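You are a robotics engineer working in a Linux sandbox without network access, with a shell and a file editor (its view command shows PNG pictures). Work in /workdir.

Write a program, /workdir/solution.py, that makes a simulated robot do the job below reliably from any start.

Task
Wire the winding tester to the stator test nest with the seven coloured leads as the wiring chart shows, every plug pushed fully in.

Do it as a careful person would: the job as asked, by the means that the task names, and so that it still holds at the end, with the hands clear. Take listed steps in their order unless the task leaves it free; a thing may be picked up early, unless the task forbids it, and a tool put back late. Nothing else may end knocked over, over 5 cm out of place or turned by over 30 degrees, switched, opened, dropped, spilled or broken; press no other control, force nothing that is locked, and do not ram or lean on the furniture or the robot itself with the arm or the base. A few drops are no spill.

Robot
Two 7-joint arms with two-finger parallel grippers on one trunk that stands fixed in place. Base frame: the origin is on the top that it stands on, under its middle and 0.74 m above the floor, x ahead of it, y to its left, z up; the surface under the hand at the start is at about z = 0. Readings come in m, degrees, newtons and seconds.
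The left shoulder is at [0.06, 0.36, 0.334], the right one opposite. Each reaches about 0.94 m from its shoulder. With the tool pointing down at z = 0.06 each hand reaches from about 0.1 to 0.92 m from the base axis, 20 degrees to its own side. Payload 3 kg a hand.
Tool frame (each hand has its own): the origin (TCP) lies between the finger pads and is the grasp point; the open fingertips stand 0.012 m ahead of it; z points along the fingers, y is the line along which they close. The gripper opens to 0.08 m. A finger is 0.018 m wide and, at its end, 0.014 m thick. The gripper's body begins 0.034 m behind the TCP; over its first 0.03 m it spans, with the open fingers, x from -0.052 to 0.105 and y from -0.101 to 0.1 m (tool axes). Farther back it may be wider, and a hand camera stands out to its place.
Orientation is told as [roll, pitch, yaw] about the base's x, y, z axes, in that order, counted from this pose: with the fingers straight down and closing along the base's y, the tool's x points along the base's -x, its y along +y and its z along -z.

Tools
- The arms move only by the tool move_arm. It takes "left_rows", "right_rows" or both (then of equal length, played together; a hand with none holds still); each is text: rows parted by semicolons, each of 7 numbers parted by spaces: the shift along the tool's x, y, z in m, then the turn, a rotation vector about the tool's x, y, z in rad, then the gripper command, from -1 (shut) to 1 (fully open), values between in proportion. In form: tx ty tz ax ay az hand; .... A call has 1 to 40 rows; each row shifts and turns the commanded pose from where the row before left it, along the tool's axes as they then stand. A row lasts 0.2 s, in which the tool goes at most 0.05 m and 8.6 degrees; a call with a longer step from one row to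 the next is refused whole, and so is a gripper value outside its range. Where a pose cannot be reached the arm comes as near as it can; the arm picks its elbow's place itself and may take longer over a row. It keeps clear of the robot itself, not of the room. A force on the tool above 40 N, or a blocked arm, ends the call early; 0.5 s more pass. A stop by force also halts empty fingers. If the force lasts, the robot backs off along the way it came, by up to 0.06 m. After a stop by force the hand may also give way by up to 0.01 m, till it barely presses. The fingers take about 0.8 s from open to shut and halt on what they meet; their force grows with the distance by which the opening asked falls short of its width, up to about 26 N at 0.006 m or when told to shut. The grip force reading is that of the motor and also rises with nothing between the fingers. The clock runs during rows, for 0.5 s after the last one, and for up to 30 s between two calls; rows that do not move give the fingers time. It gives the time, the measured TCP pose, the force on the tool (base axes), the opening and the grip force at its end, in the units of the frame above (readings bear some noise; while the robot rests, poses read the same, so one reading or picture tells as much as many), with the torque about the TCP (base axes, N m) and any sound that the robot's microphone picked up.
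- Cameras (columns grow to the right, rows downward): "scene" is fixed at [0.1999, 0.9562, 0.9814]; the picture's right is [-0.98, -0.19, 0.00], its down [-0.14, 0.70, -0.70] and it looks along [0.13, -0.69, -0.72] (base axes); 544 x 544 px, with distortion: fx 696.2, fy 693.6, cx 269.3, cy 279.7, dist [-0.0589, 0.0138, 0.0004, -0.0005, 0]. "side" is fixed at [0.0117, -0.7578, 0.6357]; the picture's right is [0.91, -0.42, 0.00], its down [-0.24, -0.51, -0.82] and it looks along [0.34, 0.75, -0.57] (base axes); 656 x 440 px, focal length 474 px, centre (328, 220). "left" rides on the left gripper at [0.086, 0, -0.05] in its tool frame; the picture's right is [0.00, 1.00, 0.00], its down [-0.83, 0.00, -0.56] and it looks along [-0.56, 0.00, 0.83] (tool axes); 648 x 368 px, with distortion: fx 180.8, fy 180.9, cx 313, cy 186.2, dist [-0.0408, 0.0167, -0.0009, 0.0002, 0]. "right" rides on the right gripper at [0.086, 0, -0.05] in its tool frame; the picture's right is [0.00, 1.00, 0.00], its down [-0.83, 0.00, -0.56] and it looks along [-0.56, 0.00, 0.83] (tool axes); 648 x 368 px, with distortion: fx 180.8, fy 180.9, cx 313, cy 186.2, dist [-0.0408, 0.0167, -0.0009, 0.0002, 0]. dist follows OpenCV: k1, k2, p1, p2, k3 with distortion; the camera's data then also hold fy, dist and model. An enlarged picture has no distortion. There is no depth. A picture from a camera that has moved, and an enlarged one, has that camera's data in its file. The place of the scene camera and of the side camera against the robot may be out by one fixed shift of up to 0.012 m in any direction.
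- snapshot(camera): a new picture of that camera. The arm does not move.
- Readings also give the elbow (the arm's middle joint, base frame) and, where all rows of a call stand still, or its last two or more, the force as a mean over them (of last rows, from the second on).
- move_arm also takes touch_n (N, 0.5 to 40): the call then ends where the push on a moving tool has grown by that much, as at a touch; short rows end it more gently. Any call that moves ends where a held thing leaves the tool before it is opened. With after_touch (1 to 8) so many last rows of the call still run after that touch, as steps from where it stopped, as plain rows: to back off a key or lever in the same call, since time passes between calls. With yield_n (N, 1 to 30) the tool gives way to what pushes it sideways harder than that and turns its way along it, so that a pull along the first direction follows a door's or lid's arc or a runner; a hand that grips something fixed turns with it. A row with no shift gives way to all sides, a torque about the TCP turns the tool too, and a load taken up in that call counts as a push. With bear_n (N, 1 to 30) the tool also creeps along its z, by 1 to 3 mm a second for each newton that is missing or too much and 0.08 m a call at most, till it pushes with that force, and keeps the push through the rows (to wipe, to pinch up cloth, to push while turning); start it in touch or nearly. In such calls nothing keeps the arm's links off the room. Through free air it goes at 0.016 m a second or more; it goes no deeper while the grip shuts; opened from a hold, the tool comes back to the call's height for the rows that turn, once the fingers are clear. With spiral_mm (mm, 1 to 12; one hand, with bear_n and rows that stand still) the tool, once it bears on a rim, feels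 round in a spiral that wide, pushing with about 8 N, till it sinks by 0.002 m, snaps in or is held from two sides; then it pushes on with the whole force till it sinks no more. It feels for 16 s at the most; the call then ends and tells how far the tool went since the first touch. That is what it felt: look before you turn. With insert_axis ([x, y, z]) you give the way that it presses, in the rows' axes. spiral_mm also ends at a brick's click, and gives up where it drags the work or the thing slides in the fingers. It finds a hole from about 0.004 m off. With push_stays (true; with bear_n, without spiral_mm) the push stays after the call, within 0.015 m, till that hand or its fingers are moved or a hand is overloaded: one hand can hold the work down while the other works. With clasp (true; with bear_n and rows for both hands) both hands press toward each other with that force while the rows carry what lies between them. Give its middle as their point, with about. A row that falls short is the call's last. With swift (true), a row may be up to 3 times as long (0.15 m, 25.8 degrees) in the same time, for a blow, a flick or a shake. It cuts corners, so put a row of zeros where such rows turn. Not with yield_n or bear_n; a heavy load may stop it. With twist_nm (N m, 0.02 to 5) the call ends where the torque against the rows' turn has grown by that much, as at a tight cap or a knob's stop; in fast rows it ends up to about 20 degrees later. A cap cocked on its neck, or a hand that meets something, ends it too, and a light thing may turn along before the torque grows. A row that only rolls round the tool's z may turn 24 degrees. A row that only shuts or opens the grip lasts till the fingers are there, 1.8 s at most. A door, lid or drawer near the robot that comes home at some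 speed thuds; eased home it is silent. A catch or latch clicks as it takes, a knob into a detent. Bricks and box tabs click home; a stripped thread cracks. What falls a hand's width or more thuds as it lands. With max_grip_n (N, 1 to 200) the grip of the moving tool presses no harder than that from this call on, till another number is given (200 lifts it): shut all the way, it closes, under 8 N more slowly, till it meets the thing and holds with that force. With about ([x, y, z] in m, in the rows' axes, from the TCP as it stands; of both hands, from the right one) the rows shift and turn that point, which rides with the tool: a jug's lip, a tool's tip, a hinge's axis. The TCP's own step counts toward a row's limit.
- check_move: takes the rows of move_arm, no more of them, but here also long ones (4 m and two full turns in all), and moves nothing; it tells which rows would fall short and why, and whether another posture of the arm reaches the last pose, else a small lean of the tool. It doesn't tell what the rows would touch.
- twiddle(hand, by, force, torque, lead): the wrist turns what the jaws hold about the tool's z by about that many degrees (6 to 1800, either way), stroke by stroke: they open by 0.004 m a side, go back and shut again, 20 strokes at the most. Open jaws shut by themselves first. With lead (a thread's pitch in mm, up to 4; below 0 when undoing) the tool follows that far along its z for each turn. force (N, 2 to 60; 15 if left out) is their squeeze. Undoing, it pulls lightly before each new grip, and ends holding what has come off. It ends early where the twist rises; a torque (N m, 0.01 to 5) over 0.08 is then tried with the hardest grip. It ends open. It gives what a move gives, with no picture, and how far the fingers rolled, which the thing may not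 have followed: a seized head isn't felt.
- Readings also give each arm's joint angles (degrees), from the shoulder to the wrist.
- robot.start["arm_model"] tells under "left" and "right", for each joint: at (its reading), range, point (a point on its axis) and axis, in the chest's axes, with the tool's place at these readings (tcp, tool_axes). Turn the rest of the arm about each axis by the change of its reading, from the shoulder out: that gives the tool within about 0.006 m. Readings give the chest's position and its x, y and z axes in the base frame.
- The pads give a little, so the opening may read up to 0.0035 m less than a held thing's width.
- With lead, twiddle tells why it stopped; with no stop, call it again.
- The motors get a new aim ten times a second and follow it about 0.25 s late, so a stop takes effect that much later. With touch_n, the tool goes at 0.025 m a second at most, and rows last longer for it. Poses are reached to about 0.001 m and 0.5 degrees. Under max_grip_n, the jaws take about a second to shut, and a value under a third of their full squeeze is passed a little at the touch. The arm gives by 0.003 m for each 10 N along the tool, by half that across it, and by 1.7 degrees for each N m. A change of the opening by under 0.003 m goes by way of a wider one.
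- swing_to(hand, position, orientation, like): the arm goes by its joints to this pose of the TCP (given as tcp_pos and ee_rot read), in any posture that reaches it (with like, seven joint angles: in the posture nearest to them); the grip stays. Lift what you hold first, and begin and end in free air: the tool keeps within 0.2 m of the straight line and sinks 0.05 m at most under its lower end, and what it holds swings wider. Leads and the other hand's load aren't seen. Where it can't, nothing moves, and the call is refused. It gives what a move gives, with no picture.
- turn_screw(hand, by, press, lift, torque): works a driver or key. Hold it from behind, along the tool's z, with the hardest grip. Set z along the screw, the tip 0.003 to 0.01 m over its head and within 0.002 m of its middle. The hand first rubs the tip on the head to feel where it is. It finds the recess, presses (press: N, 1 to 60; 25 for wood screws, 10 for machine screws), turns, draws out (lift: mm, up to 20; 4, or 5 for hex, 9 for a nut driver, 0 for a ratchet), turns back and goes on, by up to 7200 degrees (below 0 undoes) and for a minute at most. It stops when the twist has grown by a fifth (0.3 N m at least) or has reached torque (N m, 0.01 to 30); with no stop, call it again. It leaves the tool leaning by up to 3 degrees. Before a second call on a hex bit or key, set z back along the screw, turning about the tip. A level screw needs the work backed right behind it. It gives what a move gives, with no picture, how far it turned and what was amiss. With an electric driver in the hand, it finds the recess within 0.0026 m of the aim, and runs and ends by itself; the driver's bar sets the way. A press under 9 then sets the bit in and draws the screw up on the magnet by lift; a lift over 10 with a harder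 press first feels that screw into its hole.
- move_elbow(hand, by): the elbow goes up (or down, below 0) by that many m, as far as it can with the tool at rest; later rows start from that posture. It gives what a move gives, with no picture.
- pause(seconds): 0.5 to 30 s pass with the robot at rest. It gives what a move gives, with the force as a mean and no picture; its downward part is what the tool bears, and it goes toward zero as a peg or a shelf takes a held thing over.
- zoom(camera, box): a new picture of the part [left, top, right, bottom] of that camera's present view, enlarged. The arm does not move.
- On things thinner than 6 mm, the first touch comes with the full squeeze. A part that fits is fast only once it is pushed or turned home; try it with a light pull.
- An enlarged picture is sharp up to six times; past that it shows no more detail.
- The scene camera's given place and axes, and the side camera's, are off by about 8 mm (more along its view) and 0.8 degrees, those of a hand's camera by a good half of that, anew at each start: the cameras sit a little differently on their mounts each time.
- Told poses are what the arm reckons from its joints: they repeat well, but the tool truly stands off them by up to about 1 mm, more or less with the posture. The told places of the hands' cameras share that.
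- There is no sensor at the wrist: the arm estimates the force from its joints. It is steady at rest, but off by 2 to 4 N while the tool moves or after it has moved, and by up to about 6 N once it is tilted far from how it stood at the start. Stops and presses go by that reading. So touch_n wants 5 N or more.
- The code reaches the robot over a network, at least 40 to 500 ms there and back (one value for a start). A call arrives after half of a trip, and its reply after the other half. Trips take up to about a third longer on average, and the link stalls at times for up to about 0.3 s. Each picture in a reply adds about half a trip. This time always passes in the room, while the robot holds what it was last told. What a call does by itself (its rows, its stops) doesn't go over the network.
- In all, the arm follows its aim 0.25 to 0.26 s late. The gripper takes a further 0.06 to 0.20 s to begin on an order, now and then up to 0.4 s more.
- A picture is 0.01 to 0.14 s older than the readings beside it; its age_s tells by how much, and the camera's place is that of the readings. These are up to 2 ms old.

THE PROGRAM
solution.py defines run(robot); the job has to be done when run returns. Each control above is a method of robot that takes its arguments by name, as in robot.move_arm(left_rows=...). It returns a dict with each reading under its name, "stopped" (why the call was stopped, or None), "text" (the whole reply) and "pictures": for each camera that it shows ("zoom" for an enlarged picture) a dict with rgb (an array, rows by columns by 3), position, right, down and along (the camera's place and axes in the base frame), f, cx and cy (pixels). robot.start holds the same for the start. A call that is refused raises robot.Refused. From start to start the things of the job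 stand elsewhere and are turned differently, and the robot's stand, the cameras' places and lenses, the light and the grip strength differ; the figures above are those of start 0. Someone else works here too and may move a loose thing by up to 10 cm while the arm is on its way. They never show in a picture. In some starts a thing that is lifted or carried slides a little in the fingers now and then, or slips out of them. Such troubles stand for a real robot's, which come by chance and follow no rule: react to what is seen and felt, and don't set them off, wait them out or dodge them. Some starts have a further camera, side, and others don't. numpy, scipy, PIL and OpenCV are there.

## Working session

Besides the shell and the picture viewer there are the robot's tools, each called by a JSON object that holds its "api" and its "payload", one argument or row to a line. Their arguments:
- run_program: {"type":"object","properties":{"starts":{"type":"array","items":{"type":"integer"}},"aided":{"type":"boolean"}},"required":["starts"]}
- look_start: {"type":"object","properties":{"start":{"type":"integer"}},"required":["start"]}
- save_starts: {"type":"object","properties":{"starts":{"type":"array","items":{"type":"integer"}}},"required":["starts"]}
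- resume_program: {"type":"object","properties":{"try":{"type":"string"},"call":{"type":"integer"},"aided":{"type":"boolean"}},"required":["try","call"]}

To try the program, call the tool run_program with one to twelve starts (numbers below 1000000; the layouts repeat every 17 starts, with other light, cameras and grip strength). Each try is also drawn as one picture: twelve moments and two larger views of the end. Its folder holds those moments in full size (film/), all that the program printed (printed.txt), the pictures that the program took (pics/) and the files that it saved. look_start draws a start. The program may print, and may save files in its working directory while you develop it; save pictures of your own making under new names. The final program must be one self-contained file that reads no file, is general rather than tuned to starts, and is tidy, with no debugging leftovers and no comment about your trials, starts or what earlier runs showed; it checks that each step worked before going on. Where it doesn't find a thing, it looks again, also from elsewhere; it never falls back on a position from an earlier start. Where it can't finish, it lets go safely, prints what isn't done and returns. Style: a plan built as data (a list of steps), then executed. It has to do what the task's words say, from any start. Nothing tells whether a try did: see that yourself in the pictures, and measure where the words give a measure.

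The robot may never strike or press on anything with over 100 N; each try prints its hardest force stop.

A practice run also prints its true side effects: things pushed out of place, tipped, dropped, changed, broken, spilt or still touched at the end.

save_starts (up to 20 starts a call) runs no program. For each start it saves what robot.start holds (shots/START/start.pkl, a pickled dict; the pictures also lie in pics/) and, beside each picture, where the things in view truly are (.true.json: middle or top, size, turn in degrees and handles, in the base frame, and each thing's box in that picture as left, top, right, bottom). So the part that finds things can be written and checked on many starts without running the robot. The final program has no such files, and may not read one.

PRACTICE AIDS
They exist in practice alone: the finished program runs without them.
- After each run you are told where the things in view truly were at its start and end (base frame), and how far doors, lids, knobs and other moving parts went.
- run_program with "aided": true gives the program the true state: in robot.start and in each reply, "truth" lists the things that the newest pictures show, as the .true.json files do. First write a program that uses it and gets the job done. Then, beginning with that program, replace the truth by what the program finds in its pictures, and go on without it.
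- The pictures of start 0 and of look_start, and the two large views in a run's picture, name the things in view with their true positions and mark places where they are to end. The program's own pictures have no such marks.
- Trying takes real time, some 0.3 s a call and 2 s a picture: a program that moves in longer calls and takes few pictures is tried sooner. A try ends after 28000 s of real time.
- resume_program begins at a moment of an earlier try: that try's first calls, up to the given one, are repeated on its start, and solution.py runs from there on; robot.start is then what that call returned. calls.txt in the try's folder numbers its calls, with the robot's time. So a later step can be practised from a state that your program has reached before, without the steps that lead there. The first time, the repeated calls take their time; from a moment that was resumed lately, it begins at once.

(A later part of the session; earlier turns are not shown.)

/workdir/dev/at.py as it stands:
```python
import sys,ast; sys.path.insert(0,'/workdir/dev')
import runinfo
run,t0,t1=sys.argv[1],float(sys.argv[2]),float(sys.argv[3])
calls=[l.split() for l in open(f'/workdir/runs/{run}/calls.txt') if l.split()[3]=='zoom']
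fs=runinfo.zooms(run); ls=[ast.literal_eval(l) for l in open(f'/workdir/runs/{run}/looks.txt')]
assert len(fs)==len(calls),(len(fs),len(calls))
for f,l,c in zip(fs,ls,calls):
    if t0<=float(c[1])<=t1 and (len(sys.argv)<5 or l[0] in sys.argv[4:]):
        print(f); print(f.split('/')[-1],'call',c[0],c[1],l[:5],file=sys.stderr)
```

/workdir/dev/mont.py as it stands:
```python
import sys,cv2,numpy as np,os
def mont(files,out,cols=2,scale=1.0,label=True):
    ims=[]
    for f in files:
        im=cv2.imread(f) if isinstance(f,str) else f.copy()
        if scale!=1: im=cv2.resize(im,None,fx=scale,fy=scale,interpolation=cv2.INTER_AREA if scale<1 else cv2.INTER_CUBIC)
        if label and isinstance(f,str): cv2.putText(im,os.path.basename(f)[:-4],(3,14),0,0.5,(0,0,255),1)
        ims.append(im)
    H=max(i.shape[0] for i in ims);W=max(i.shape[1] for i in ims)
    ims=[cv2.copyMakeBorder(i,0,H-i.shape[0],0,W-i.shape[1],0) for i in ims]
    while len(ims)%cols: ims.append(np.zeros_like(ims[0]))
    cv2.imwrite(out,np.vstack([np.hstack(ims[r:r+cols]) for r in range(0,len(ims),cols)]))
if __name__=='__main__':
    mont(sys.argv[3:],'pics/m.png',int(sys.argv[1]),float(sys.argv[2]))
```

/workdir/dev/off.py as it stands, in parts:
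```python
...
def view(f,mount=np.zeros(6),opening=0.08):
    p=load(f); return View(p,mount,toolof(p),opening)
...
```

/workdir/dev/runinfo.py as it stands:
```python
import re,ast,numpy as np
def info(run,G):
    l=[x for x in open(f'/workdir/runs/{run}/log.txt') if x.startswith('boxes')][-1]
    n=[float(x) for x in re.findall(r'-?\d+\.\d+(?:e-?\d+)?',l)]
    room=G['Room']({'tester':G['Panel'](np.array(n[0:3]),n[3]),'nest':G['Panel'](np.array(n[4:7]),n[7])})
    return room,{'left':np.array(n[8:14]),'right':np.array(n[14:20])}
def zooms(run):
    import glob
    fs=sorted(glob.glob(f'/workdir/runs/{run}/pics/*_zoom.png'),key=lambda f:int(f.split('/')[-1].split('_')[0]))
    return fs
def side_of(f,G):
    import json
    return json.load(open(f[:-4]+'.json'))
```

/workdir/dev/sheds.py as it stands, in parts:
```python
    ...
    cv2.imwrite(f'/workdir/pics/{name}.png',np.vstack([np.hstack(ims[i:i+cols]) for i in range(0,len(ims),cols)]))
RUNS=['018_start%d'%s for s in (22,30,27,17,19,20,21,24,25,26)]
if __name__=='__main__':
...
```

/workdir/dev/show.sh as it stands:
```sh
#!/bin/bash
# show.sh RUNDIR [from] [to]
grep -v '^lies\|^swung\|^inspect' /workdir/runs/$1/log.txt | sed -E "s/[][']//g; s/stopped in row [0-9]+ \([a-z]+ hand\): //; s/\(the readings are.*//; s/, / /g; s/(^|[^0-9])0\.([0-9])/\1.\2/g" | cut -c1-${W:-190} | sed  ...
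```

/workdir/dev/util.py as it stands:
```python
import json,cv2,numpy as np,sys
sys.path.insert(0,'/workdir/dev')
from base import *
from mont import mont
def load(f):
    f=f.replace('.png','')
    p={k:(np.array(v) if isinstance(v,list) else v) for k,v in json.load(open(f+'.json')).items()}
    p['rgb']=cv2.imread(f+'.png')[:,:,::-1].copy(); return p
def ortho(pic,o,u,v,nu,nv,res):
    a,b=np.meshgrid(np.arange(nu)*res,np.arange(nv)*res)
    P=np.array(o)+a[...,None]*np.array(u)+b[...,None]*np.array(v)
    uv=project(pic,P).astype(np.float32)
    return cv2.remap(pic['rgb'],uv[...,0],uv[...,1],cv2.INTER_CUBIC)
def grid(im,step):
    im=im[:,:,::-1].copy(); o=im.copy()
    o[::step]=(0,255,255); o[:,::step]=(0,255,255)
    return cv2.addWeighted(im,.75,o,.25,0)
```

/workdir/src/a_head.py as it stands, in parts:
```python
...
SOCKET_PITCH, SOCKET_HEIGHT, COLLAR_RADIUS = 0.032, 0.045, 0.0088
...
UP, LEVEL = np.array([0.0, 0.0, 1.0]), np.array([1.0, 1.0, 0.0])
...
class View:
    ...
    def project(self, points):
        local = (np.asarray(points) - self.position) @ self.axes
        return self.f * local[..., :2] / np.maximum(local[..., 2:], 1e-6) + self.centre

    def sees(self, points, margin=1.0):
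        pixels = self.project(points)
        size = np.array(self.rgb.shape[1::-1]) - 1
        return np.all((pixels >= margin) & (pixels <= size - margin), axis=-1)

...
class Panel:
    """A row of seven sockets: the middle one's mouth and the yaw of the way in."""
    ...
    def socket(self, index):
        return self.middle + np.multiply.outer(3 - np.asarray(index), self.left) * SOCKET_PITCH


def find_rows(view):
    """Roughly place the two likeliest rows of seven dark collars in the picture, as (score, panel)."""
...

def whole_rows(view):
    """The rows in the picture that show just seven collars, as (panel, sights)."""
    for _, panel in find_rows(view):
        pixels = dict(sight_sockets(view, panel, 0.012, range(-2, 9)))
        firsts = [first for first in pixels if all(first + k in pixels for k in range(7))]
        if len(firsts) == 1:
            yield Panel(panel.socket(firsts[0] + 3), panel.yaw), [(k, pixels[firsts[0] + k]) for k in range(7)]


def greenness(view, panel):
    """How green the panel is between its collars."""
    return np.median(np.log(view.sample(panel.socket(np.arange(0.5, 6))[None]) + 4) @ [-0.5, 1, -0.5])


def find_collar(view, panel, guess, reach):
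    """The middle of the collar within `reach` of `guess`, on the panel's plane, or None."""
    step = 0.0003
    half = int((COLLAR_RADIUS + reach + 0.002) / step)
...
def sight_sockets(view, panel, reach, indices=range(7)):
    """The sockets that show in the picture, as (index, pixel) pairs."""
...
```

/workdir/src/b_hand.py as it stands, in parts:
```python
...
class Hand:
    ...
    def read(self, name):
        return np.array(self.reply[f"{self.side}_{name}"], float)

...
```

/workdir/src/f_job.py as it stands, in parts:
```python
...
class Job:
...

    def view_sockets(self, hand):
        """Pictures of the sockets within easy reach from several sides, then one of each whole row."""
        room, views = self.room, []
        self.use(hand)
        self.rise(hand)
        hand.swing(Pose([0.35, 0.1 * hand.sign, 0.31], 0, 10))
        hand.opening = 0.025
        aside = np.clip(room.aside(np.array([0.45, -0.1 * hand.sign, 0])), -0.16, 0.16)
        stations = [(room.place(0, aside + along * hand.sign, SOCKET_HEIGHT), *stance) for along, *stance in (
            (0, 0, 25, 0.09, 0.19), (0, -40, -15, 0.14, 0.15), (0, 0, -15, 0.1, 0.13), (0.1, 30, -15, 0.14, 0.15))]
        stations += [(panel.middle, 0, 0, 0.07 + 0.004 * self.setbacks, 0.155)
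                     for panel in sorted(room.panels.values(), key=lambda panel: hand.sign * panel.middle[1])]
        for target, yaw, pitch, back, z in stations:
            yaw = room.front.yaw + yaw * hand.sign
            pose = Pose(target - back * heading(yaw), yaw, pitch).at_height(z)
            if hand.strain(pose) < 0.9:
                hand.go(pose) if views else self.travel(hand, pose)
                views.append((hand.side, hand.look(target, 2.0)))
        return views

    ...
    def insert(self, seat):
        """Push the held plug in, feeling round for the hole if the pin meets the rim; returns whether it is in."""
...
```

View /workdir/pics/m.png

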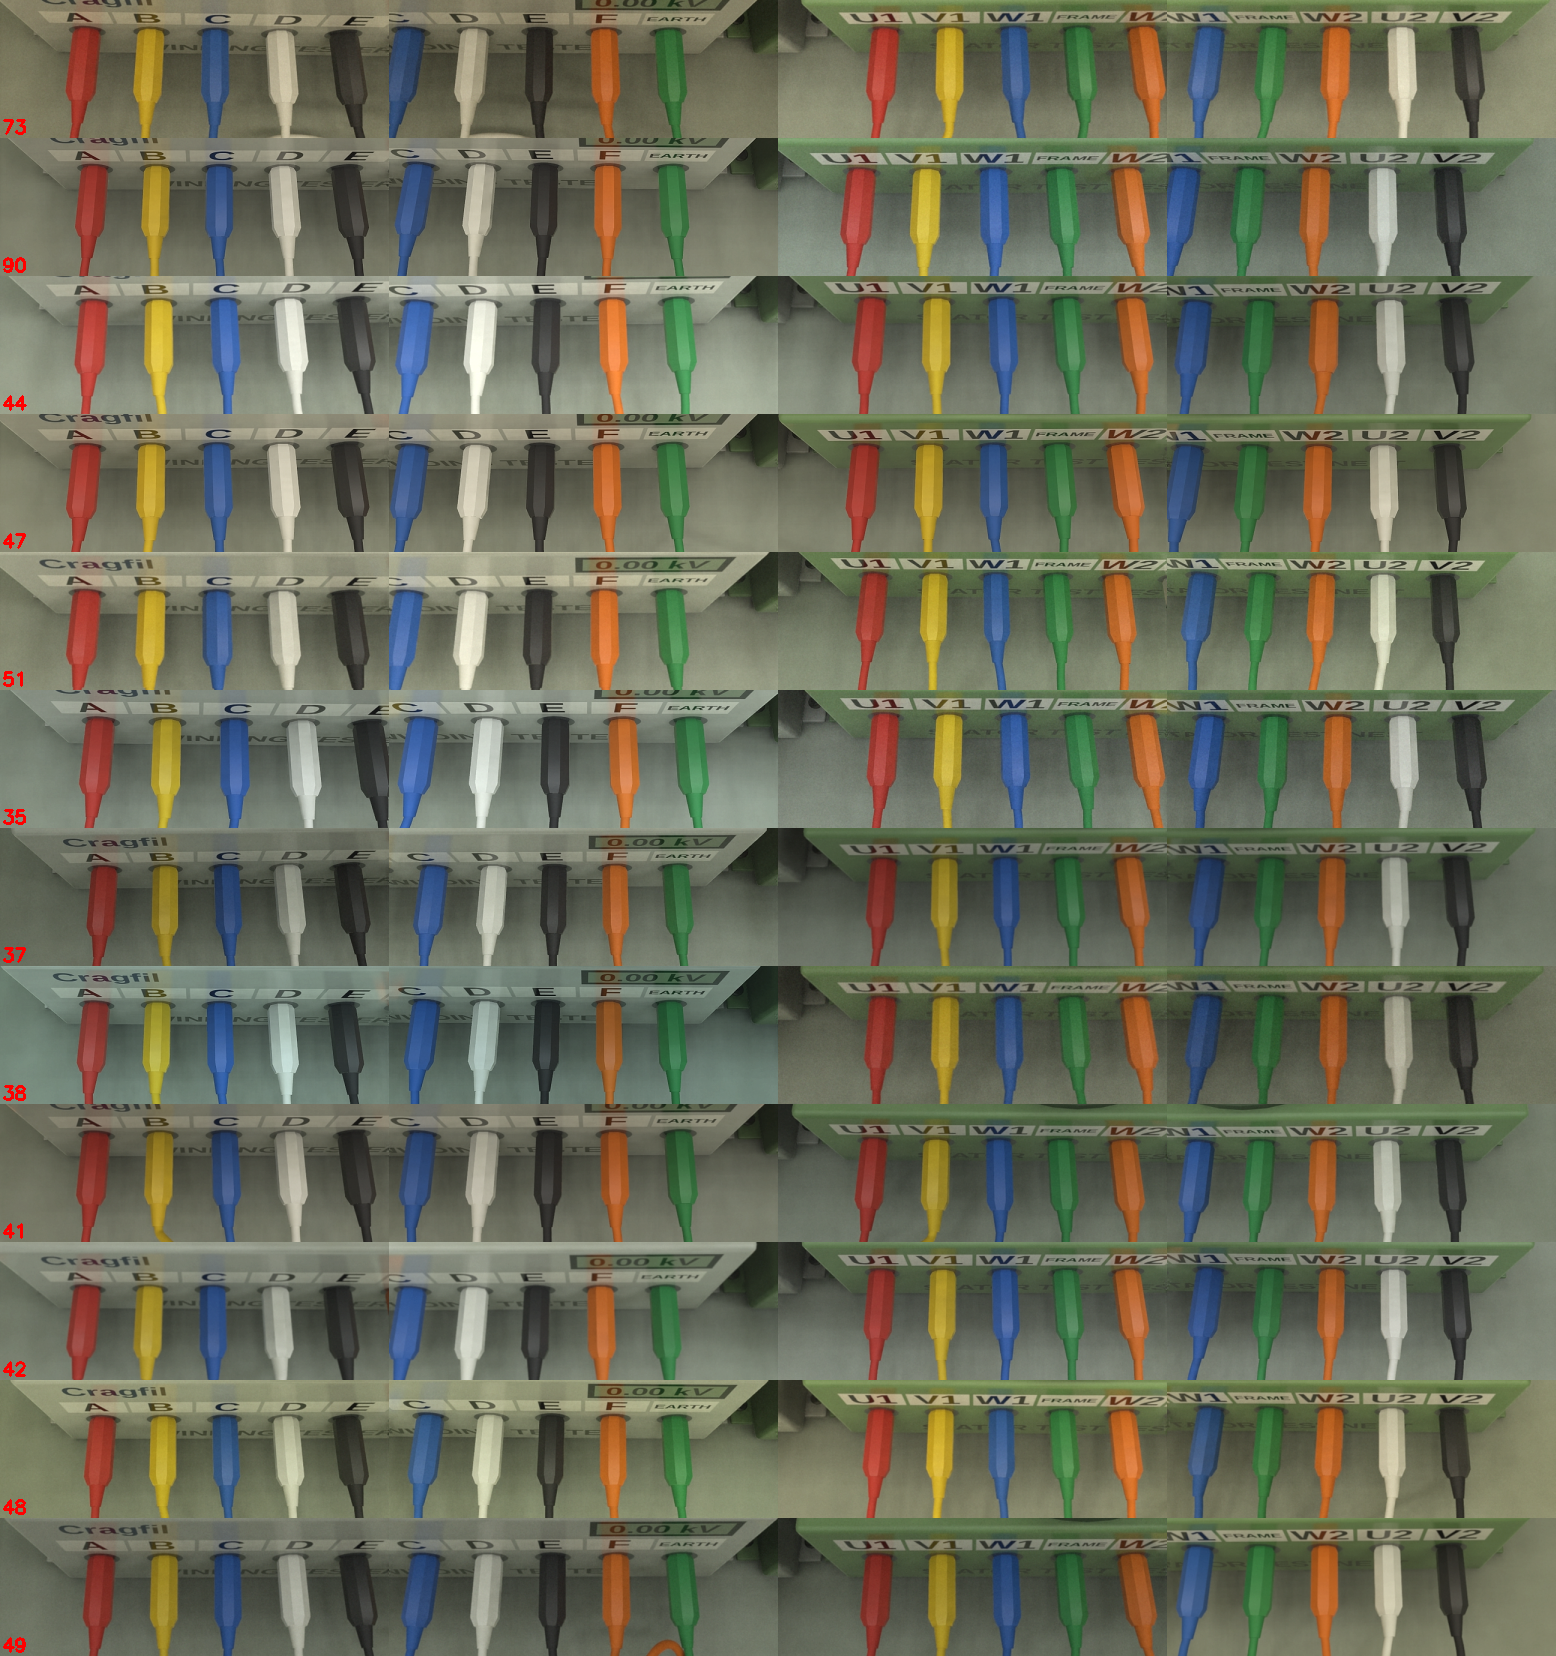

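```bash
cd /workdir; W=150 dev/show.sh 020_start38 1 2000 | grep -E '^(== blue|== spread|shift|lay|TROUBLE|order)' | head -80; grep -E '^rows' runs/020_start35/log.txt | cut -c1-200 | head -30
```

```text
order orange blue yellow black green red white map_001.jpg
== spread orange 73.3 Plug(.4162 -.2108 y-91.1 s.99) Plug(.4302 .3626 y89.2 s.97) 2 map_002.jpg
shift left Pose(.4299 .3406 .0132 y269.2 p.0 r.0) .022 180 0 False
lay .09 .2038 .1001 .0 -181.1 Pose(.2214 .0998 .088 y-1.1 p-.2 r.0) Pose(.2214 .0998 .026 y-1.1 p-.2 r.0)
== spread orange 104.0 Plug(.4094 -.2776 y-95.7 s.99) Plug(.197 .1005 y-176.7 s.99) 1 map_004.jpg
shift right Pose(.2589 .1025 .0132 y177.3 p.0 r.0) .062 0 0 True
lay .063 .2398 .1202 .0 97.1 Pose(.3043 -.3978 .51 y97.1 p.0 r.0) Pose(.2448 .0805 .088 y97.1 p.0 r.0) Pose(.2459 .071 .051 y97.1 p.0 r.0)
== spread blue 152.9 Plug(.3698 -.2843 y-88.3 s1.00) Plug(.3703 .2887 y89.7 s.99) 2 map_007.jpg
shift left Pose(.3692 -.2623 .0132 y-116.3 p.0 r.0) .022 0 -28 True
lay .099 .228 -.0998 .0 -96.1 Pose(.2834 .4192 .55 y-96.1 p-.1 r.0) Pose(.2298 -.0823 .088 y-96.1 p-.1 r.0) Pose(.2298 -.0823 .026 y-96.1 p-.1 r.0)
== spread yellow 195.2 Plug(.3188 -.3326 y-89.0 s1.00) Plug(.3163 .2402 y91.3 s.99) 1 map_009.jpg
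shift right Pose(.3176 .1783 .0132 y88.3 p.0 r.0) .062 0 0 False
lay .043 .1678 .2001 .0 118.0 Pose(.1865 .1648 .088 y118.0 p.0 r.0) Pose(.191 .1563 .051 y118.0 p.0 r.0)
== spread black 228.6 Plug(.2972 .3755 y90.8 s.97) Plug(.3038 -.1965 y-91.2 s.96) 1 map_012.jpg
shift left Pose(.3064 .0405 .0132 y-91.2 p.0 r.0) .238 0 0 False
lay .067 .2161 -.2598 .0 -101.2 Pose(.2238 -.2206 .24 y-101.2 p.0 r.0) Pose(.2374 -.1519 .11 y-101.2 p.0 r.0)
== spread black 262.5 Plug(.4079 .0927 y48.1 s.87) Plug(.2622 -.2952 y-26.8 s.86) 1 map_015.jpg
shift right Pose(.3665 .0466 .0132 y20.1 p.0 r.0) .062 0 -28 False
lay .061 .3238 .1002 .0 40.2 Pose(.2933 .0744 .088 y40.2 p.0 r.0) Pose(.2859 .0682 .051 y40.2 p.0 r.0)
== spread black 293.2 Plug(.316 .1407 y51.2 s.93) Plug(.2592 -.2975 y-34.2 s.83) 1 map_018.jpg
shift right Pose(.3073 .1298 .0132 y51.2 p.0 r.0) .014 0 0 False
lay .035 .3359 .0202 .0 21.2 Pose(.3254 .0162 .088 y21.2 p.1 r.0) Pose(.3254 .0162 .026 y21.2 p.1 r.0)
== spread green 318.8 Plug(.2838 .2146 y79.4 s.99) Plug(.2607 -.3539 y-95.1 s.96) 1 map_020.jpg
shift right Pose(.2797 .193 .0132 y107.4 p.0 r.0) .022 0 28 False
lay .06 .2157 .2202 .0 97.4 Pose(.218 .2027 .088 y97.4 p-.3 r.0) Pose(.218 .2027 .026 y97.4 p-.3 r.0)
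== blue 441.6 Plug(.2356 -.0941 y-81.3 s.99) 66 Plug(.3033 .4713 y70.2 s.99) 66 map_026.jpg
shift left Pose(.3012 .4656 .0152 y222.2 p-16.0 r.0) .006 180 -28 False
lay .021 .3236 .4002 .0 -297.7 Pose(.3214 .396 .088 y-117.7 p-15.8 r.0) Pose(.3214 .396 .026 y-117.7 p-15.8 r.0)
== blue 481.2 Plug(.3301 .42 y38.8 s.99) 66 Plug(.2364 -.0841 y-81.4 s.95) 66 map_028.jpg
== blue 520.2 Plug(.2299 -.0842 y-85.9 s.95) 66 map_030.jpg
shift right Pose(.2573 .245 .0132 y-151.9 p.0 r.0) .342 0 0 False
lay .188 .23 -.084 .0 -125.1605 Pose(.3598 .1003 .1686 y-125.2 p.0 r.0) Pose(.3876 .1397 .11 y-125.2 p.0 r.0)
== blue 597.2 Plug(.2387 -.0825 y-85.4 s.98) 66 map_033.jpg
shift right Pose(.257 .226 .0132 y-163.4 p.0 r.0) .35 0 0 False
lay .256 .2654 .0016 .0 -107.6426 Pose(.3477 .2602 .1412 y-107.6 p.0 r.0) Pose(.3503 .2684 .11 y-107.6 p.0 r.0)
== blue 642.2 Plug(.2517 -.0271 y-96.8 s.72) 66 map_036.jpg
shift left Pose(.2738 .0459 .0132 y-122.8 p.0 r.0) .078 0 0 False
lay .036 .1679 .0201 .0 -122.8 Pose(.1896 .0537 .093 y-122.8 p.0 r.0) Pose(.2017 .0726 .059 y-122.8 p.0 r.0)
== blue 686.2 Plug(.1753 -.0002 y-98.9 s.98) 66 map_039.jpg
shift right Pose(.2279 .1293 .0132 y66.1 p.0 r.0) .142 180 0 False
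lay .08 .2398 .1202 .0 -124.3 Pose(.2624 .1532 .157 y55.7 p.0 r.0) Pose(.3018 .211 .091 y55.7 p.0 r.0)
== blue 729.0 Plug(.2284 .0896 y-73.1 s1.00) 66 map_042.jpg
shift right Pose(.2183 .1725 .0132 y64.9 p.0 r.0) .086 180 0 False
lay .069 .2278 .1602 .0 -135.2 Pose(.2562 .1883 .101 y44.8 p.0 r.0) Pose(.2766 .2086 .063 y44.8 p.0 r.0)
TROUBLE the blue lead does not come to lie where its plug can be gripped
== blue 798.9 Plug(.2088 .12 y-80.6 s.99) 66 map_045.jpg
shift right Pose(.2128 .2026 .0152 y-150.6 p-16.0 r.0) .086 0 -28 False
lay .074 .2277 .2402 .0 199.7 Pose(.2654 .2536 .101 y199.7 p.0 r.0) Pose(.2925 .2634 .063 y199.7 p.0 r.0)
== blue 845.1 Plug(.1876 .2115 y-109.6 s.99) 47 map_048.jpg
shift right Pose(.2469 .2997 .0132 y-173.6 p.0 r.0) .11 0 -28 False
lay .057 .2037 .3001 .0 186.5 Pose(.2434 .3047 .125 y186.5 p.0 r.0) Pose(.2911 .3101 .075 y186.5 p.0 r.0)
== blue 889.5 Plug(.1782 .2691 y-114.4 s.99) 47 map_051.jpg
shift right Pose(.2132 .3284 .0152 y-175.4 p-16.0 r.0) .07 0 -28 False
lay .072 .2037 .3201 .0 174.8 Pose(.2435 .3165 .088 y174.8 p.0 r.0) Pose(.2594 .3151 .055 y174.8 p.0 r.0)
== blue 932.8 Plug(.146 .3125 y-138.9 s.99) 47 map_054.jpg
shift right Pose(.2491 .3637 .0132 y-174.9 p.0 r.0) .118 0 0 False
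lay .097 .2278 .1202 .0 215.0 Pose(.2606 .1431 .133 y215.0 p.0 r.0) Pose(.3051 .1743 .079 y215.0 p.0 r.0)
== blue 985.2 Plug(.2158 .0655 y-83.7 s.98) 66 map_057.jpg
shift right Pose(.214 .135 .0132 y78.3 p.0 r.0) .07 180 0 False
lay .072 .1679 .0601 .0 -131.7 Pose(.1945 .09 .088 y48.3 p.0 r.0) Pose(.2051 .1019 .055 y48.3 p.0 r.0)
== blue 1025.7 Plug(.1722 .0417 y-123.9 s.99) 66 map_060.jpg
shift right Pose(.2235 .1105 .0132 y-135.9 p.0 r.0) .086 0 0 False
lay .087 .1679 .0201 .0 243.8 Pose(.1855 .056 .101 y243.8 p.0 r.0) Pose(.1983 .0819 .063 y243.8 p.0 r.0)
== blue 1074.2 Plug(.1767 .0028 y-93.4 s.99) 66 map_063.jpg
shift right Pose(.1775 .0168 .0152 y-121.4 p-16.0 r.0) .014 0 -28 False
lay .049 .2398 .1802 .0 238.8 Pose(.2456 .1898 .088 y238.8 p-15.7 r.0) Pose(.2456 .1898 .026 y238.8 p-15.7 r.0)
TROUBLE the blue lead does not come to lie where its plug can be gripped
== blue 1118.1 Plug(.1991 .1652 y-163.6 s.99) 66 map_065.jpg
shift right Pose(.2126 .1692 .0132 y-163.6 p.0 r.0) .014 0 0 False
lay .026 .2637 .2802 .0 206.6 Pose(.2737 .2852 .088 y206.6 p.1 r.0) Pose(.2737 .2852 .026 y206.6 p.1 r.0)
== blue 1156.0 Plug(.1624 .2965 y-145.3 s.99) 47 map_067.jpg
shift right Pose(.2523 .3318 .0132 y170.7 p.0 r.0) .102 0 0 False
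lay .028 .1917 .3001 .0 180.7 Pose(.2317 .3006 .117 y180.7 p.0 r.0) Pose(.2733 .3011 .071 y180.7 p.0 r.0)
== blue 1200.8 Plug(.1551 .2738 y-128.8 s.99) 66 map_070.jpg
shift right Pose(.2165 .3319 .0152 y-186.8 p-16.0 r.0) .086 0 -28 False
lay .09 .2397 .2602 .0 192.9 Pose(.2787 .2691 .101 y192.9 p.0 r.0) Pose(.3068 .2755 .063 y192.9 p.0 r.0)
== blue 1247.8 Plug(.1895 .205 y-102.3 s.98) 47 map_073.jpg
shift right Pose(.2479 .2965 .0132 y-168.3 p.0 r.0) .118 0 0 False
lay .069 .2278 .1202 .0 211.6 Pose(.2619 .1411 .133 y211.6 p.0 r.0) Pose(.3082 .1696 .079 y211.6 p.0 r.0)
== blue 1298.9 Plug(.2251 .039 y-99.9 s.98) 66 map_076.jpg
rows [0.452, 0.132, 0.045] []
rows [0.454, 0.146, 0.045] []
rows [0.454, -0.142, 0.045] [[0.3403, 'Panel([0.45, -0.146, 0.045] y-1.50)']]
rows [0.45, 0.1, 0.045] [[0.3403, 'Panel([0.45, -0.146, 0.045] y-1.50)']]
rows [0.45, 0.28, 0.045] [[0.3403, 'Panel([0.45, -0.146, 0.045] y-1.50)']]
rows [0.452, 0.132, 0.045] [[0.3403, 'Panel([0.45, -0.146, 0.045] y-1.50)']]
rows [0.454, 0.146, 0.045] [[0.3403, 'Panel([0.45, -0.146, 0.045] y-1.50)']]
rows [0.45, 0.1, 0.045] [[0.3403, 'Panel([0.45, -0.146, 0.045] y-1.50)']]
rows [0.45, 0.28, 0.045] [[0.3403, 'Panel([0.45, -0.146, 0.045] y-1.50)']]
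rows [0.452, 0.132, 0.045] [[0.3403, 'Panel([0.45, -0.146, 0.045] y-1.50)']]
rows [0.454, 0.146, 0.045] [[0.3403, 'Panel([0.45, -0.146, 0.045] y-1.50)']]
rows [0.45, 0.1, 0.045] [[0.3403, 'Panel([0.45, -0.146, 0.045] y-1.50)']]
rows [0.45, 0.28, 0.045] [[0.3403, 'Panel([0.45, -0.146, 0.045] y-1.50)']]
rows [0.452, 0.132, 0.045] []
rows [0.454, 0.146, 0.045] []
rows [0.454, -0.144, 0.045] [[0.3389, 'Panel([0.452, -0.146, 0.045] y-1.50)']]
rows [0.45, 0.1, 0.045] [[0.3389, 'Panel([0.452, -0.146, 0.045] y-1.50)']]
rows [0.45, 0.28, 0.045] [[0.3389, 'Panel([0.452, -0.146, 0.045] y-1.50)']]
rows [0.452, 0.132, 0.045] [[0.3389, 'Panel([0.452, -0.146, 0.045] y-1.50)']]
rows [0.454, 0.146, 0.045] [[0.3389, 'Panel([0.452, -0.146, 0.045] y-1.50)'], [0.076, 'Panel([0.446, 0.138, 0.045] y0.00)']]
```

```bash
cd /workdir; cat dev/shifts.py; python3 dev/at.py 020_start35 0 200 find_boxes 2>&1 | grep -v '^/' | head -4; F=$(python3 dev/at.py 020_start35 0 200 find_boxes 2>/dev/null | sed -n '1p;3p;6p;10p;19p;20p'); python3 dev/mont.py 3 0.8 $F runs/020_start38/map_{030,042,051}.jpg
```

```text
import re,sys,glob,numpy as np
wrap=lambda a:(a+180)%360-180
def shifts(pat):
    out=[]
    for d in sorted(glob.glob('/workdir/runs/'+pat)):
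        L=open(d+'/log.txt').read().split('\n'); head=None
        for i,l in enumerate(L):
            if l.startswith('=='): head=l
            if not l.startswith('shift'): continue
            col=head.split()[2 if 'spread' in head else 1]
            t=l.split(')')[-1].split(); r=dict(run=d.split('start')[-1],col=col,spread='spread' in head,len=float(t[0]),flip=float(t[1]),skew=float(t[2]),whole=t[3]=='True',line=i,n=head.count('Plug'))
            r['before']=[tuple(map(float,p)) for p in re.findall(r'Plug\(\[(-?[\d.]+), (-?[\d.]+)\] y(-?[\d.]+)',head)]
            lay=None; res='?'
            for j in range(i+1,len(L)):
                m=L[j]
                if m.startswith('lay'): lay=[float(x) for x in re.findall(r'-?\d+\.\d+',m)[:5]]
                if m.startswith('TROUBLE'): res='trouble'; break
                if m.startswith('==') and col in m:
                    ps=[tuple(map(float,p)) for p in re.findall(r'Plug\(\[(-?[\d.]+), (-?[\d.]+)\] y(-?[\d.]+)',m)]
                    if lay and ps:
                        p=min(ps,key=lambda p:np.hypot(p[0]-lay[1],p[1]-lay[2])); a=np.radians(lay[4]); dx,dy=p[0]-lay[1],p[1]-lay[2]
                        r.update(cost=lay[0],aim=lay[1:3],yaw=wrap(lay[4]),ahead=dx*np.cos(a)+dy*np.sin(a),side=-dx*np.sin(a)+dy*np.cos(a),dyaw=wrap(p[2]-lay[4]),got=p)
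                    for m2 in L[j+1:]:
                        if m2.startswith(('shift','hover','TROUBLE','==')): res=m2.split()[0]; break
                    break
            r['res']=res; out.append(r)
    return out
if __name__=='__main__':
    S=[s for s in shifts(sys.argv[1])]
    for lo,hi in ((0,.03),(.05,.075),(.075,.105),(.105,.16),(.16,.26),(.26,.5)):
      for n in (1,2):
        T=[s for s in S if lo<=s['len']<hi and not s['whole'] and not s['spread'] and s['n']==n]; U=[s for s in T if 'ahead' in s]
        if not U: continue
        q=lambda k,f=lambda x:x: np.round(np.percentile([f(s[k]) for s in U],[15,50,85]),3)
        print(lo,hi,'ends',n,'n',len(T),'ok',sum(s['res']=='hover' for s in T),'trouble',sum(s['res']=='trouble' for s in T),'ahead',q('ahead'),'side',q('side',abs),'dyaw',q('dyaw',abs))
    print('spread',[(sum(s['spread'] and s['whole']==w for s in S)) for w in (True,False)])
    if len(sys.argv)>2:
        for s in S:
            if s['run'] in sys.argv[2:] and 'ahead' in s: print(s['run'],s['line'],s['col'],'S'*s['spread']+'W'*s['whole'],s['len'],s['skew'],[(round(a,2),round(b,2),round(c)) for a,b,c in s['before']],'c',s['cost'],np.round(s['aim'],2),round(s['yaw']),'->',(round(s['got'][0],2),round(s['got'][1],2),round(s['got'][2])),s['res'])
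008_zoom.png call 7 9.5 ['find_boxes', 'right', [0.3498, 0.1321, 0.1485], 0.5, -14.8]
010_zoom.png call 9 11.1 ['find_boxes', 'right', [0.3548, 0.1457, 0.1504], -0.1, -14.7]
017_zoom.png call 13 22.2 ['find_boxes', 'left', [0.3538, -0.1421, 0.15], -0.1, -15.1]
022_zoom.png call 17 32.6 ['find_boxes', 'right', [0.3482, 0.0976, 0.1434], 0.2, -14.6]
```

View /workdir/pics/m.png

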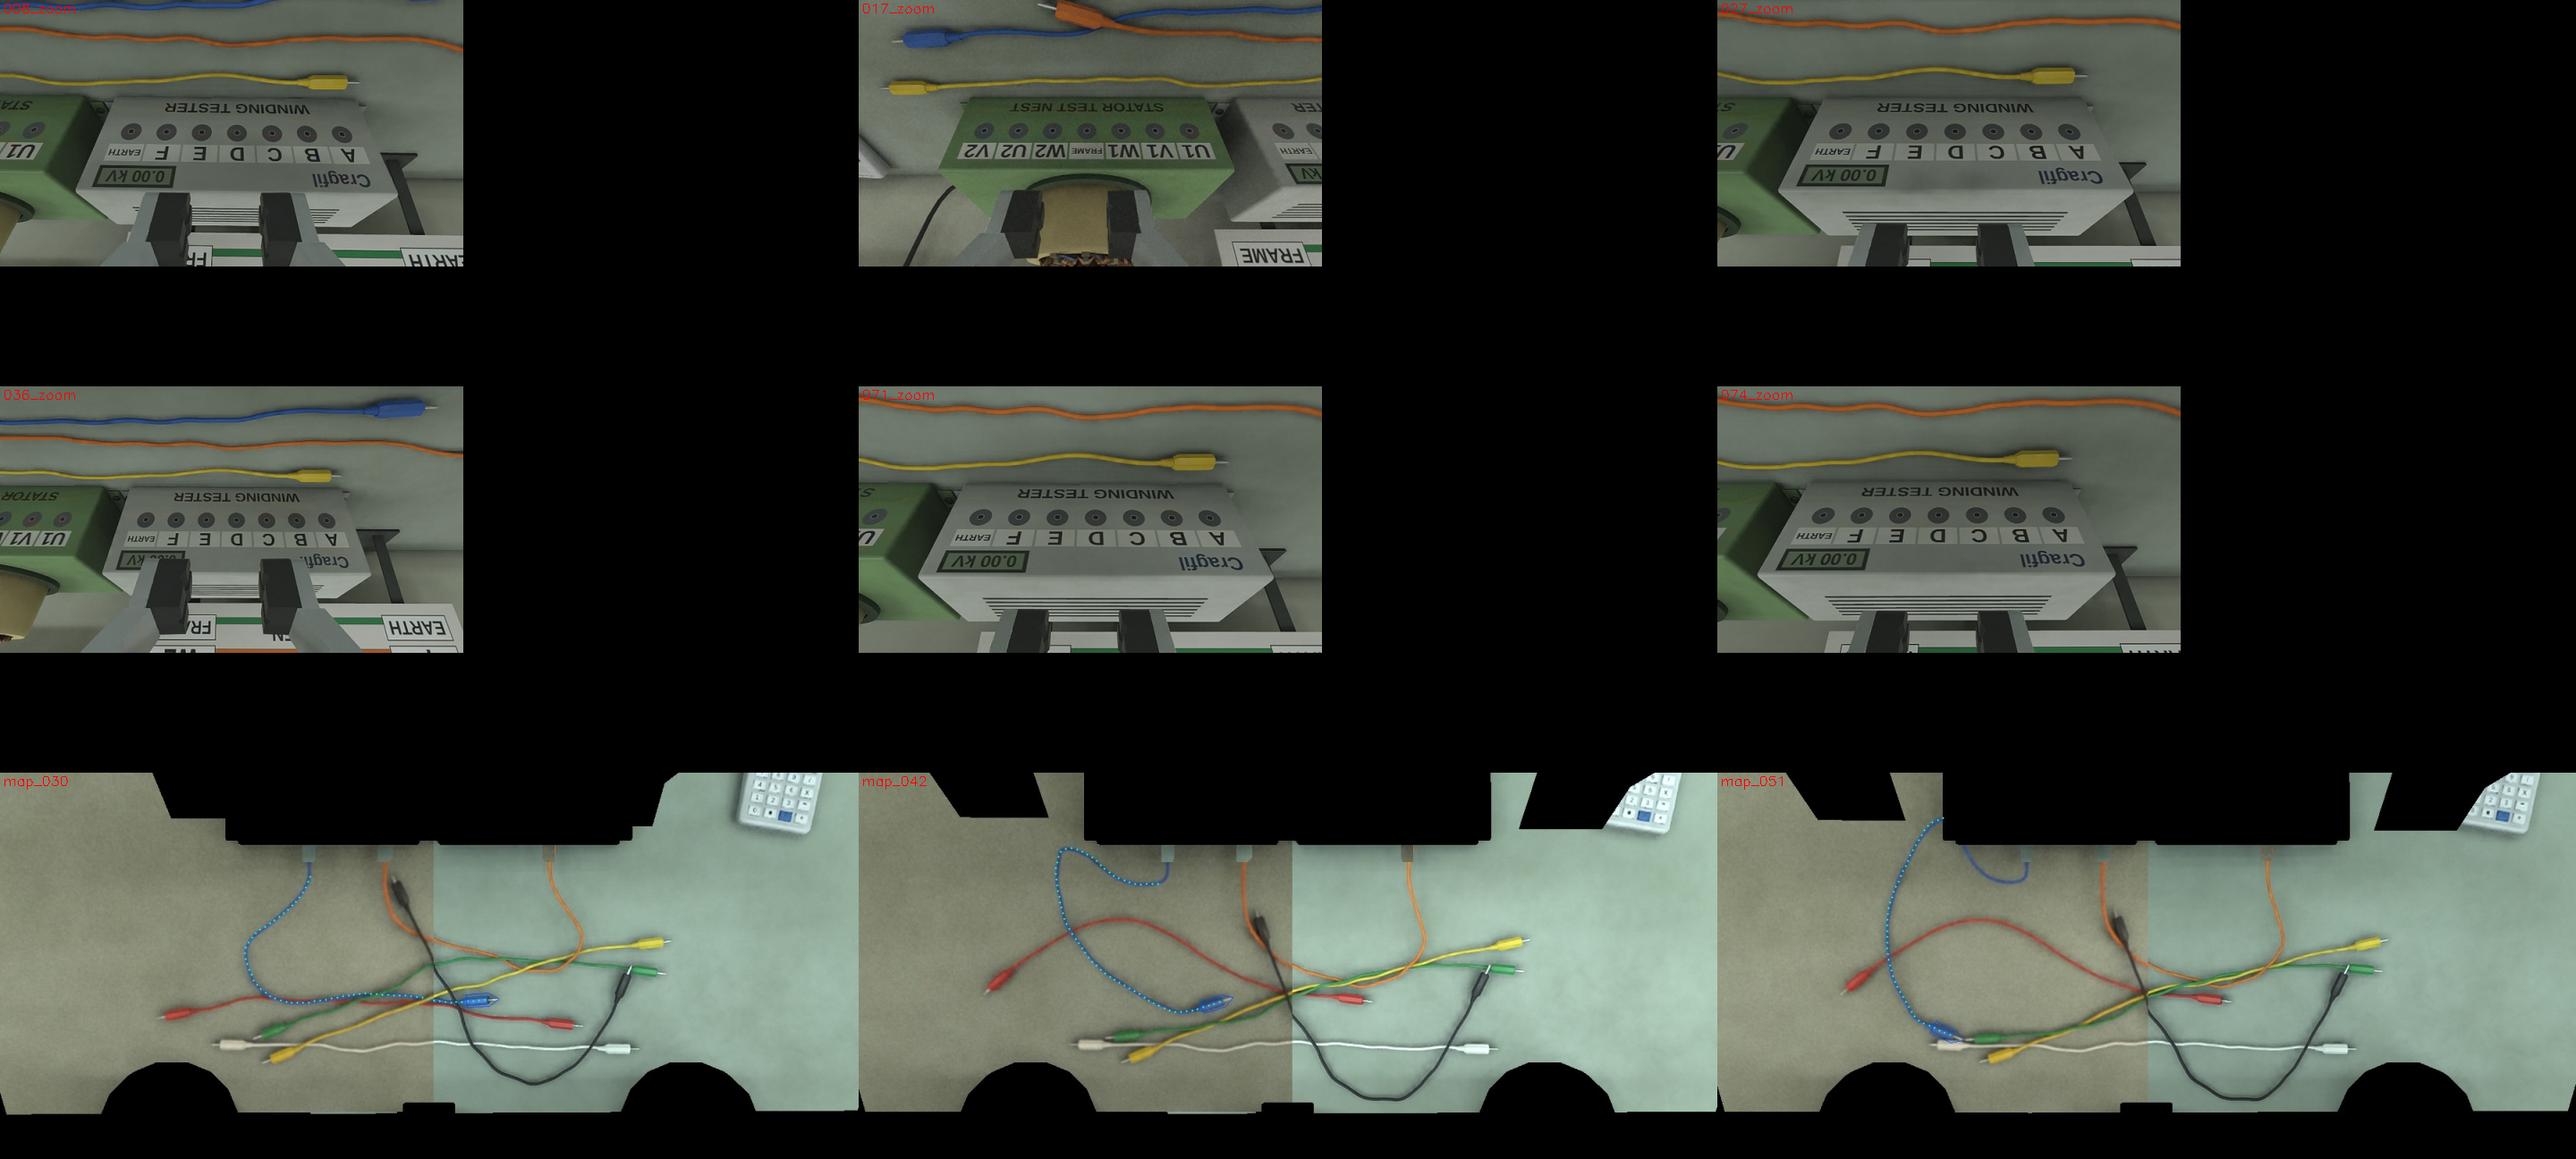

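```bash
cd /workdir; cat > /tmp/r35.py <<'EOF'
import sys,ast; sys.path.insert(0,'/workdir/dev')
from off import *
import runinfo
run='020_start35'
print(runinfo.info(run,globals())[1])
fs=runinfo.zooms(run); ls=[ast.literal_eval(l) for l in open(f'/workdir/runs/{run}/looks.txt')]
for f,l in list(zip(fs,ls))[2:9]:
    v=view(f,opening=l[6])
    for sc,p in find_rows(v):
        ss=sight_sockets(v,p,0.012,range(-2,9))
        print(f[-12:],l[1],round(sc,2),p,[i for i,_ in ss])
EOF
python3 /tmp/r35.py; cat dev/cal.py | head -40
```

```text
{'left': array([ 0.0054, -0.0013,  0.0058,  0.003 ,  0.0005, -0.0012]), 'right': array([ 0.0027, -0.0008,  0.0135,  0.0005,  0.0022, -0.0027])}
008_zoom.png right 0.48 Panel(middle=array([0.45 , 0.038, 0.045]), yaw=np.float64(0.0)) [-2, -1, 0, 1, 2, 3, 6]
008_zoom.png right 0.34 Panel(middle=array([0.444, 0.27 , 0.045]), yaw=np.float64(7.5)) [5, 6, 7]
010_zoom.png right 0.49 Panel(middle=array([0.45 , 0.036, 0.045]), yaw=np.float64(-1.5)) [-2, -1, 0, 1, 2, 3, 6]
010_zoom.png right 0.26 Panel(middle=array([0.45 , 0.268, 0.045]), yaw=np.float64(3.0)) [4, 5, 6]
017_zoom.png left 0.74 Panel(middle=array([ 0.45 , -0.146,  0.045]), yaw=np.float64(-1.5)) [0, 1, 2, 3, 4, 5, 6]
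022_zoom.png right 0.53 Panel(middle=array([0.45 , 0.006, 0.045]), yaw=np.float64(0.0)) [-2, -1, 0, 1, 2, 5, 6]
022_zoom.png right 0.43 Panel(middle=array([0.452, 0.24 , 0.045]), yaw=np.float64(1.5)) [3, 4, 5, 6, 7]
025_zoom.png right 0.49 Panel(middle=array([0.45 , 0.096, 0.045]), yaw=np.float64(-1.5)) [-1, 0, 1, 2, 3]
027_zoom.png right 0.43 Panel(middle=array([0.446, 0.038, 0.045]), yaw=np.float64(-1.5)) [-2, -1, 0, 1, 2, 3, 6]
027_zoom.png right 0.32 Panel(middle=array([0.444, 0.268, 0.045]), yaw=np.float64(6.0)) [5, 6]
029_zoom.png right 0.41 Panel(middle=array([0.446, 0.104, 0.045]), yaw=np.float64(-3.0)) [0, 1, 2, 3, 4, 5]
import sys,ast; sys.path.insert(0,'/workdir/dev')
from off import *
import runinfo
def cal_views(run,n=10):
    fs=runinfo.zooms(run); ls=[ast.literal_eval(l) for l in open(f'/workdir/runs/{run}/looks.txt')]
    out=[]
    for f,l in zip(fs,ls):
        if l[0]=='calibrate': out.append((l[1],view(f,opening=l[6]),f,l))
    return out[:n]
def true_panels(shift):
    return {'tester':Panel(np.array([0.448,0.14+shift,0.045]),0.),'nest':Panel(np.array([0.448,-0.14+shift,0.045]),0.)}
if __name__=='__main__':
    run,shift,n=sys.argv[1],float(sys.argv[2]),int(sys.argv[3])
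    P=true_panels(shift); ims=[]
    for side,v,f,l in cal_views(run,n):
        im=np.ascontiguousarray(v.picture['rgb'][:,:,::-1]); txt=''
        for box,p in P.items():
            s=sight_sockets(v,p,0.012)
            for k in range(7): cv2.drawMarker(im,tuple(int(round(x)) for x in np.clip(v.project(p.socket(k)),-999,999)),(0,255,255),cv2.MARKER_CROSS,7)
            for k,px in s:
                cv2.circle(im,tuple(int(round(x)) for x in px),3,(0,0,255),1)
            if s: txt+=' %s %s'%(box[0],np.round(np.mean([px-v.project(p.socket(k)) for k,px in s],0),1))+str(len(s))
        print(f[-12:],side,l[2:6],v.f,v.picture['cx'],v.picture['cy'],v.rgb.shape[:2],v.picture.get('age_s'),txt); ims.append(cv2.resize(im,(486,276)))
    while len(ims)%3: ims.append(ims[0]*0)
    cv2.imwrite('/workdir/pics/m.png',np.vstack([np.hstack(ims[i:i+3]) for i in range(0,len(ims),3)]))
```

```bash
cd /workdir; cat > /tmp/p21.py <<'EOF'
p='/workdir/src/a_head.py'
s=open(p).read()
a=s.index('def whole_rows'); b=s.index('def greenness')
old=s[a:b]
new='''def whole_rows(view):
    """The rows in the picture that show just seven evenly spaced collars, as (panel, sights)."""
    for _, rough in find_rows(view):
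        guesses, chains = rough.socket(np.arange(-5, 11.1, 0.5)), []
        for guess in guesses[view.sees(guesses, 6)]:
            if (collar := find_collar(view, rough, guess, 0.012)) is not None:
                spacing = np.linalg.norm(collar - chains[-1][-1]) / SOCKET_PITCH if chains else np.inf
                if spacing > 1.25:
                    chains.append([collar])
                elif spacing > 0.75:
                    chains[-1].append(collar)
        for chain in chains:
            if len(chain) == 7:
                yield Panel(chain[3] * LEVEL + SOCKET_HEIGHT * UP, rough.yaw), list(enumerate(view.project(chain)))


'''
open(p,'w').write(s[:a]+new+s[b:])
open('/tmp/old_rows.py','w').write(old.replace('whole_rows','old_rows'))
EOF
python3 /tmp/p21.py; cat > /tmp/r36.py <<'EOF'
import sys,ast,os; sys.path.insert(0,'/workdir/dev')
from off import *
import runinfo
exec(open('/tmp/old_rows.py').read())
runs=sorted(os.path.basename(r) for r in glob.glob('/workdir/runs/019_*')+glob.glob('/workdir/runs/020_*')+['018_start%d'%s for s in (30,27,17,19,20,21,24,25,26)])
for run in runs[int(sys.argv[1])::2]:
    room,m=runinfo.info(run,globals())
    fs=runinfo.zooms(run); ls=[ast.literal_eval(l) for l in open(f'/workdir/runs/{run}/looks.txt')]
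    o=n=''; worst=0
    for f,l in zip(fs,ls):
        if l[0] not in ('find_boxes','view_sockets','calibrate'): continue
        v=view(f,opening=l[6])
        def ids(rows):
            out=set()
            for p,_ in rows:
                d={b:np.linalg.norm(p.middle-q.middle) for b,q in room.panels.items()}; b=min(d,key=d.get)
                out.add(b[0] if abs(p.middle[1]-room.panels[b].middle[1])<0.02 and d[b]<0.03 else 'X')
            return ''.join(sorted(out)) or '-'
        sep=' ' if l[0]!='find_boxes' else ','
        o+=ids(old_rows(v))+sep; n+=ids(whole_rows(v))+sep
    print(run[1:].replace('_start',' '),np.round([m['left'][2]*1000,m['right'][2]*1000]).astype(int),o,'|',n if n!=o else 'same')
EOF
time (python3 /tmp/r36.py 0 > /tmp/o0 & python3 /tmp/r36.py 1 > /tmp/o1; wait); cat /tmp/o0 /tmp/o1
```

```text
18 17 [ 3 -1] t,n,- - n - t - t t nt n  | same
18 20 [-9  3] t,n,- n n t t - - t n n  | same
18 24 [-3 -3] t,n,- - n t t - - t n n  | same
18 26 [-4  9] t,n,- - - t t - t t nt n  | same
18 30 [ 1 -6] t,n,- n n nt t - t - n n  | same
19 18 [-10   0] t,n,- - n t n t - - t n t n  | same
19 29 [ 1 -4] t,n,- n n t n t - - t n t n  | same
19 33 [6 1] t,-,-,-,n,- n - t n t - t t nt t n  | t,n,n,-,n,- n - t n t - t t nt t n 
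19 36 [ 3 -2] t,n,- n - t n t - t t nt t n  | same
19 43 [ 5 -6] t,n,- - - t n t - t t nt t n  | same
19 56 [-5 10] t,n,- nt t t t - t t nt t n  | same
20 37 [-4 -7] t,n,- - n t n t - - t - t n  | same
20 41 [0 6] t,n,- - n - n t - t t n t n  | same
20 44 [ 8 -4] t,-,-,n,- n - nt - t - t - n t n  | t,n,n,n,- n - nt n t - t - n t n 
20 48 [-7 -4] t,n,- n n nt n t - - t n t n  | same
20 51 [-8  8] t,n,- - n t n t - t t n t n  | same
20 90 [ 1 11] t,n,- nt t t t - t - t - n  | t,n,- nt t t t - t - t t n 
18 19 [ 4 -4] t,-,n,- X - t t - t t nt n  | t,n,n,- X - t t - t t nt n 
18 21 [-3 -4] t,n,- - n t t - t t n n  | same
18 25 [ 4 -8] t,n,- - n t t - t t n n  | same
18 27 [-5  0] t,n,- n n nt t - - - n n  | same
19 15 [ 9 -2] t,-,n,- n - t n - - t t nt t n  | t,n,n,- n - t n t - t t nt t n 
19 23 [-2 -1] t,n,- n n t n t - t t n t n  | same
19 31 [3 2] t,n,- n n nt n t - t t n t n  | same
19 34 [-8 -4] t,n,- n n t n t - t t nt t n  | same
19 39 [5 2] t,n,- nt t t t - t t nt t n  | same
19 45 [-6 -6] t,n,- n - t n t - t t nt t n  | same
20 35 [ 6 14] -,-,n,-,-,-,-,-,-,-,-,-,-,-,-,n,-,-,-,t,- - - n - n - n n t n t  | t,t,n,t,-,t,-,t,-,t,t,-,-,t,t,n,t,-,t,t,- - - n t n - n n t n t 
20 38 [ 2 -4] t,n,- - n t n t - - t n t n  | same
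20 42 [-4  1] t,n,- - n t n t - - t n t n  | t,n,- - n t n t - - t X t n 
20 47 [7 5] t,n,- n n nt n t - t - n t n  | same
20 49 [ 4 -1] t,n,- - - t n t - t t nt t n  | same
20 73 [7 5] t,n,- nt - t t - t t nt t n  | t,n,- nt t t t - t t nt t n 
real	2m24.624s
user	4m31.544s
sys	0m9.375s
```

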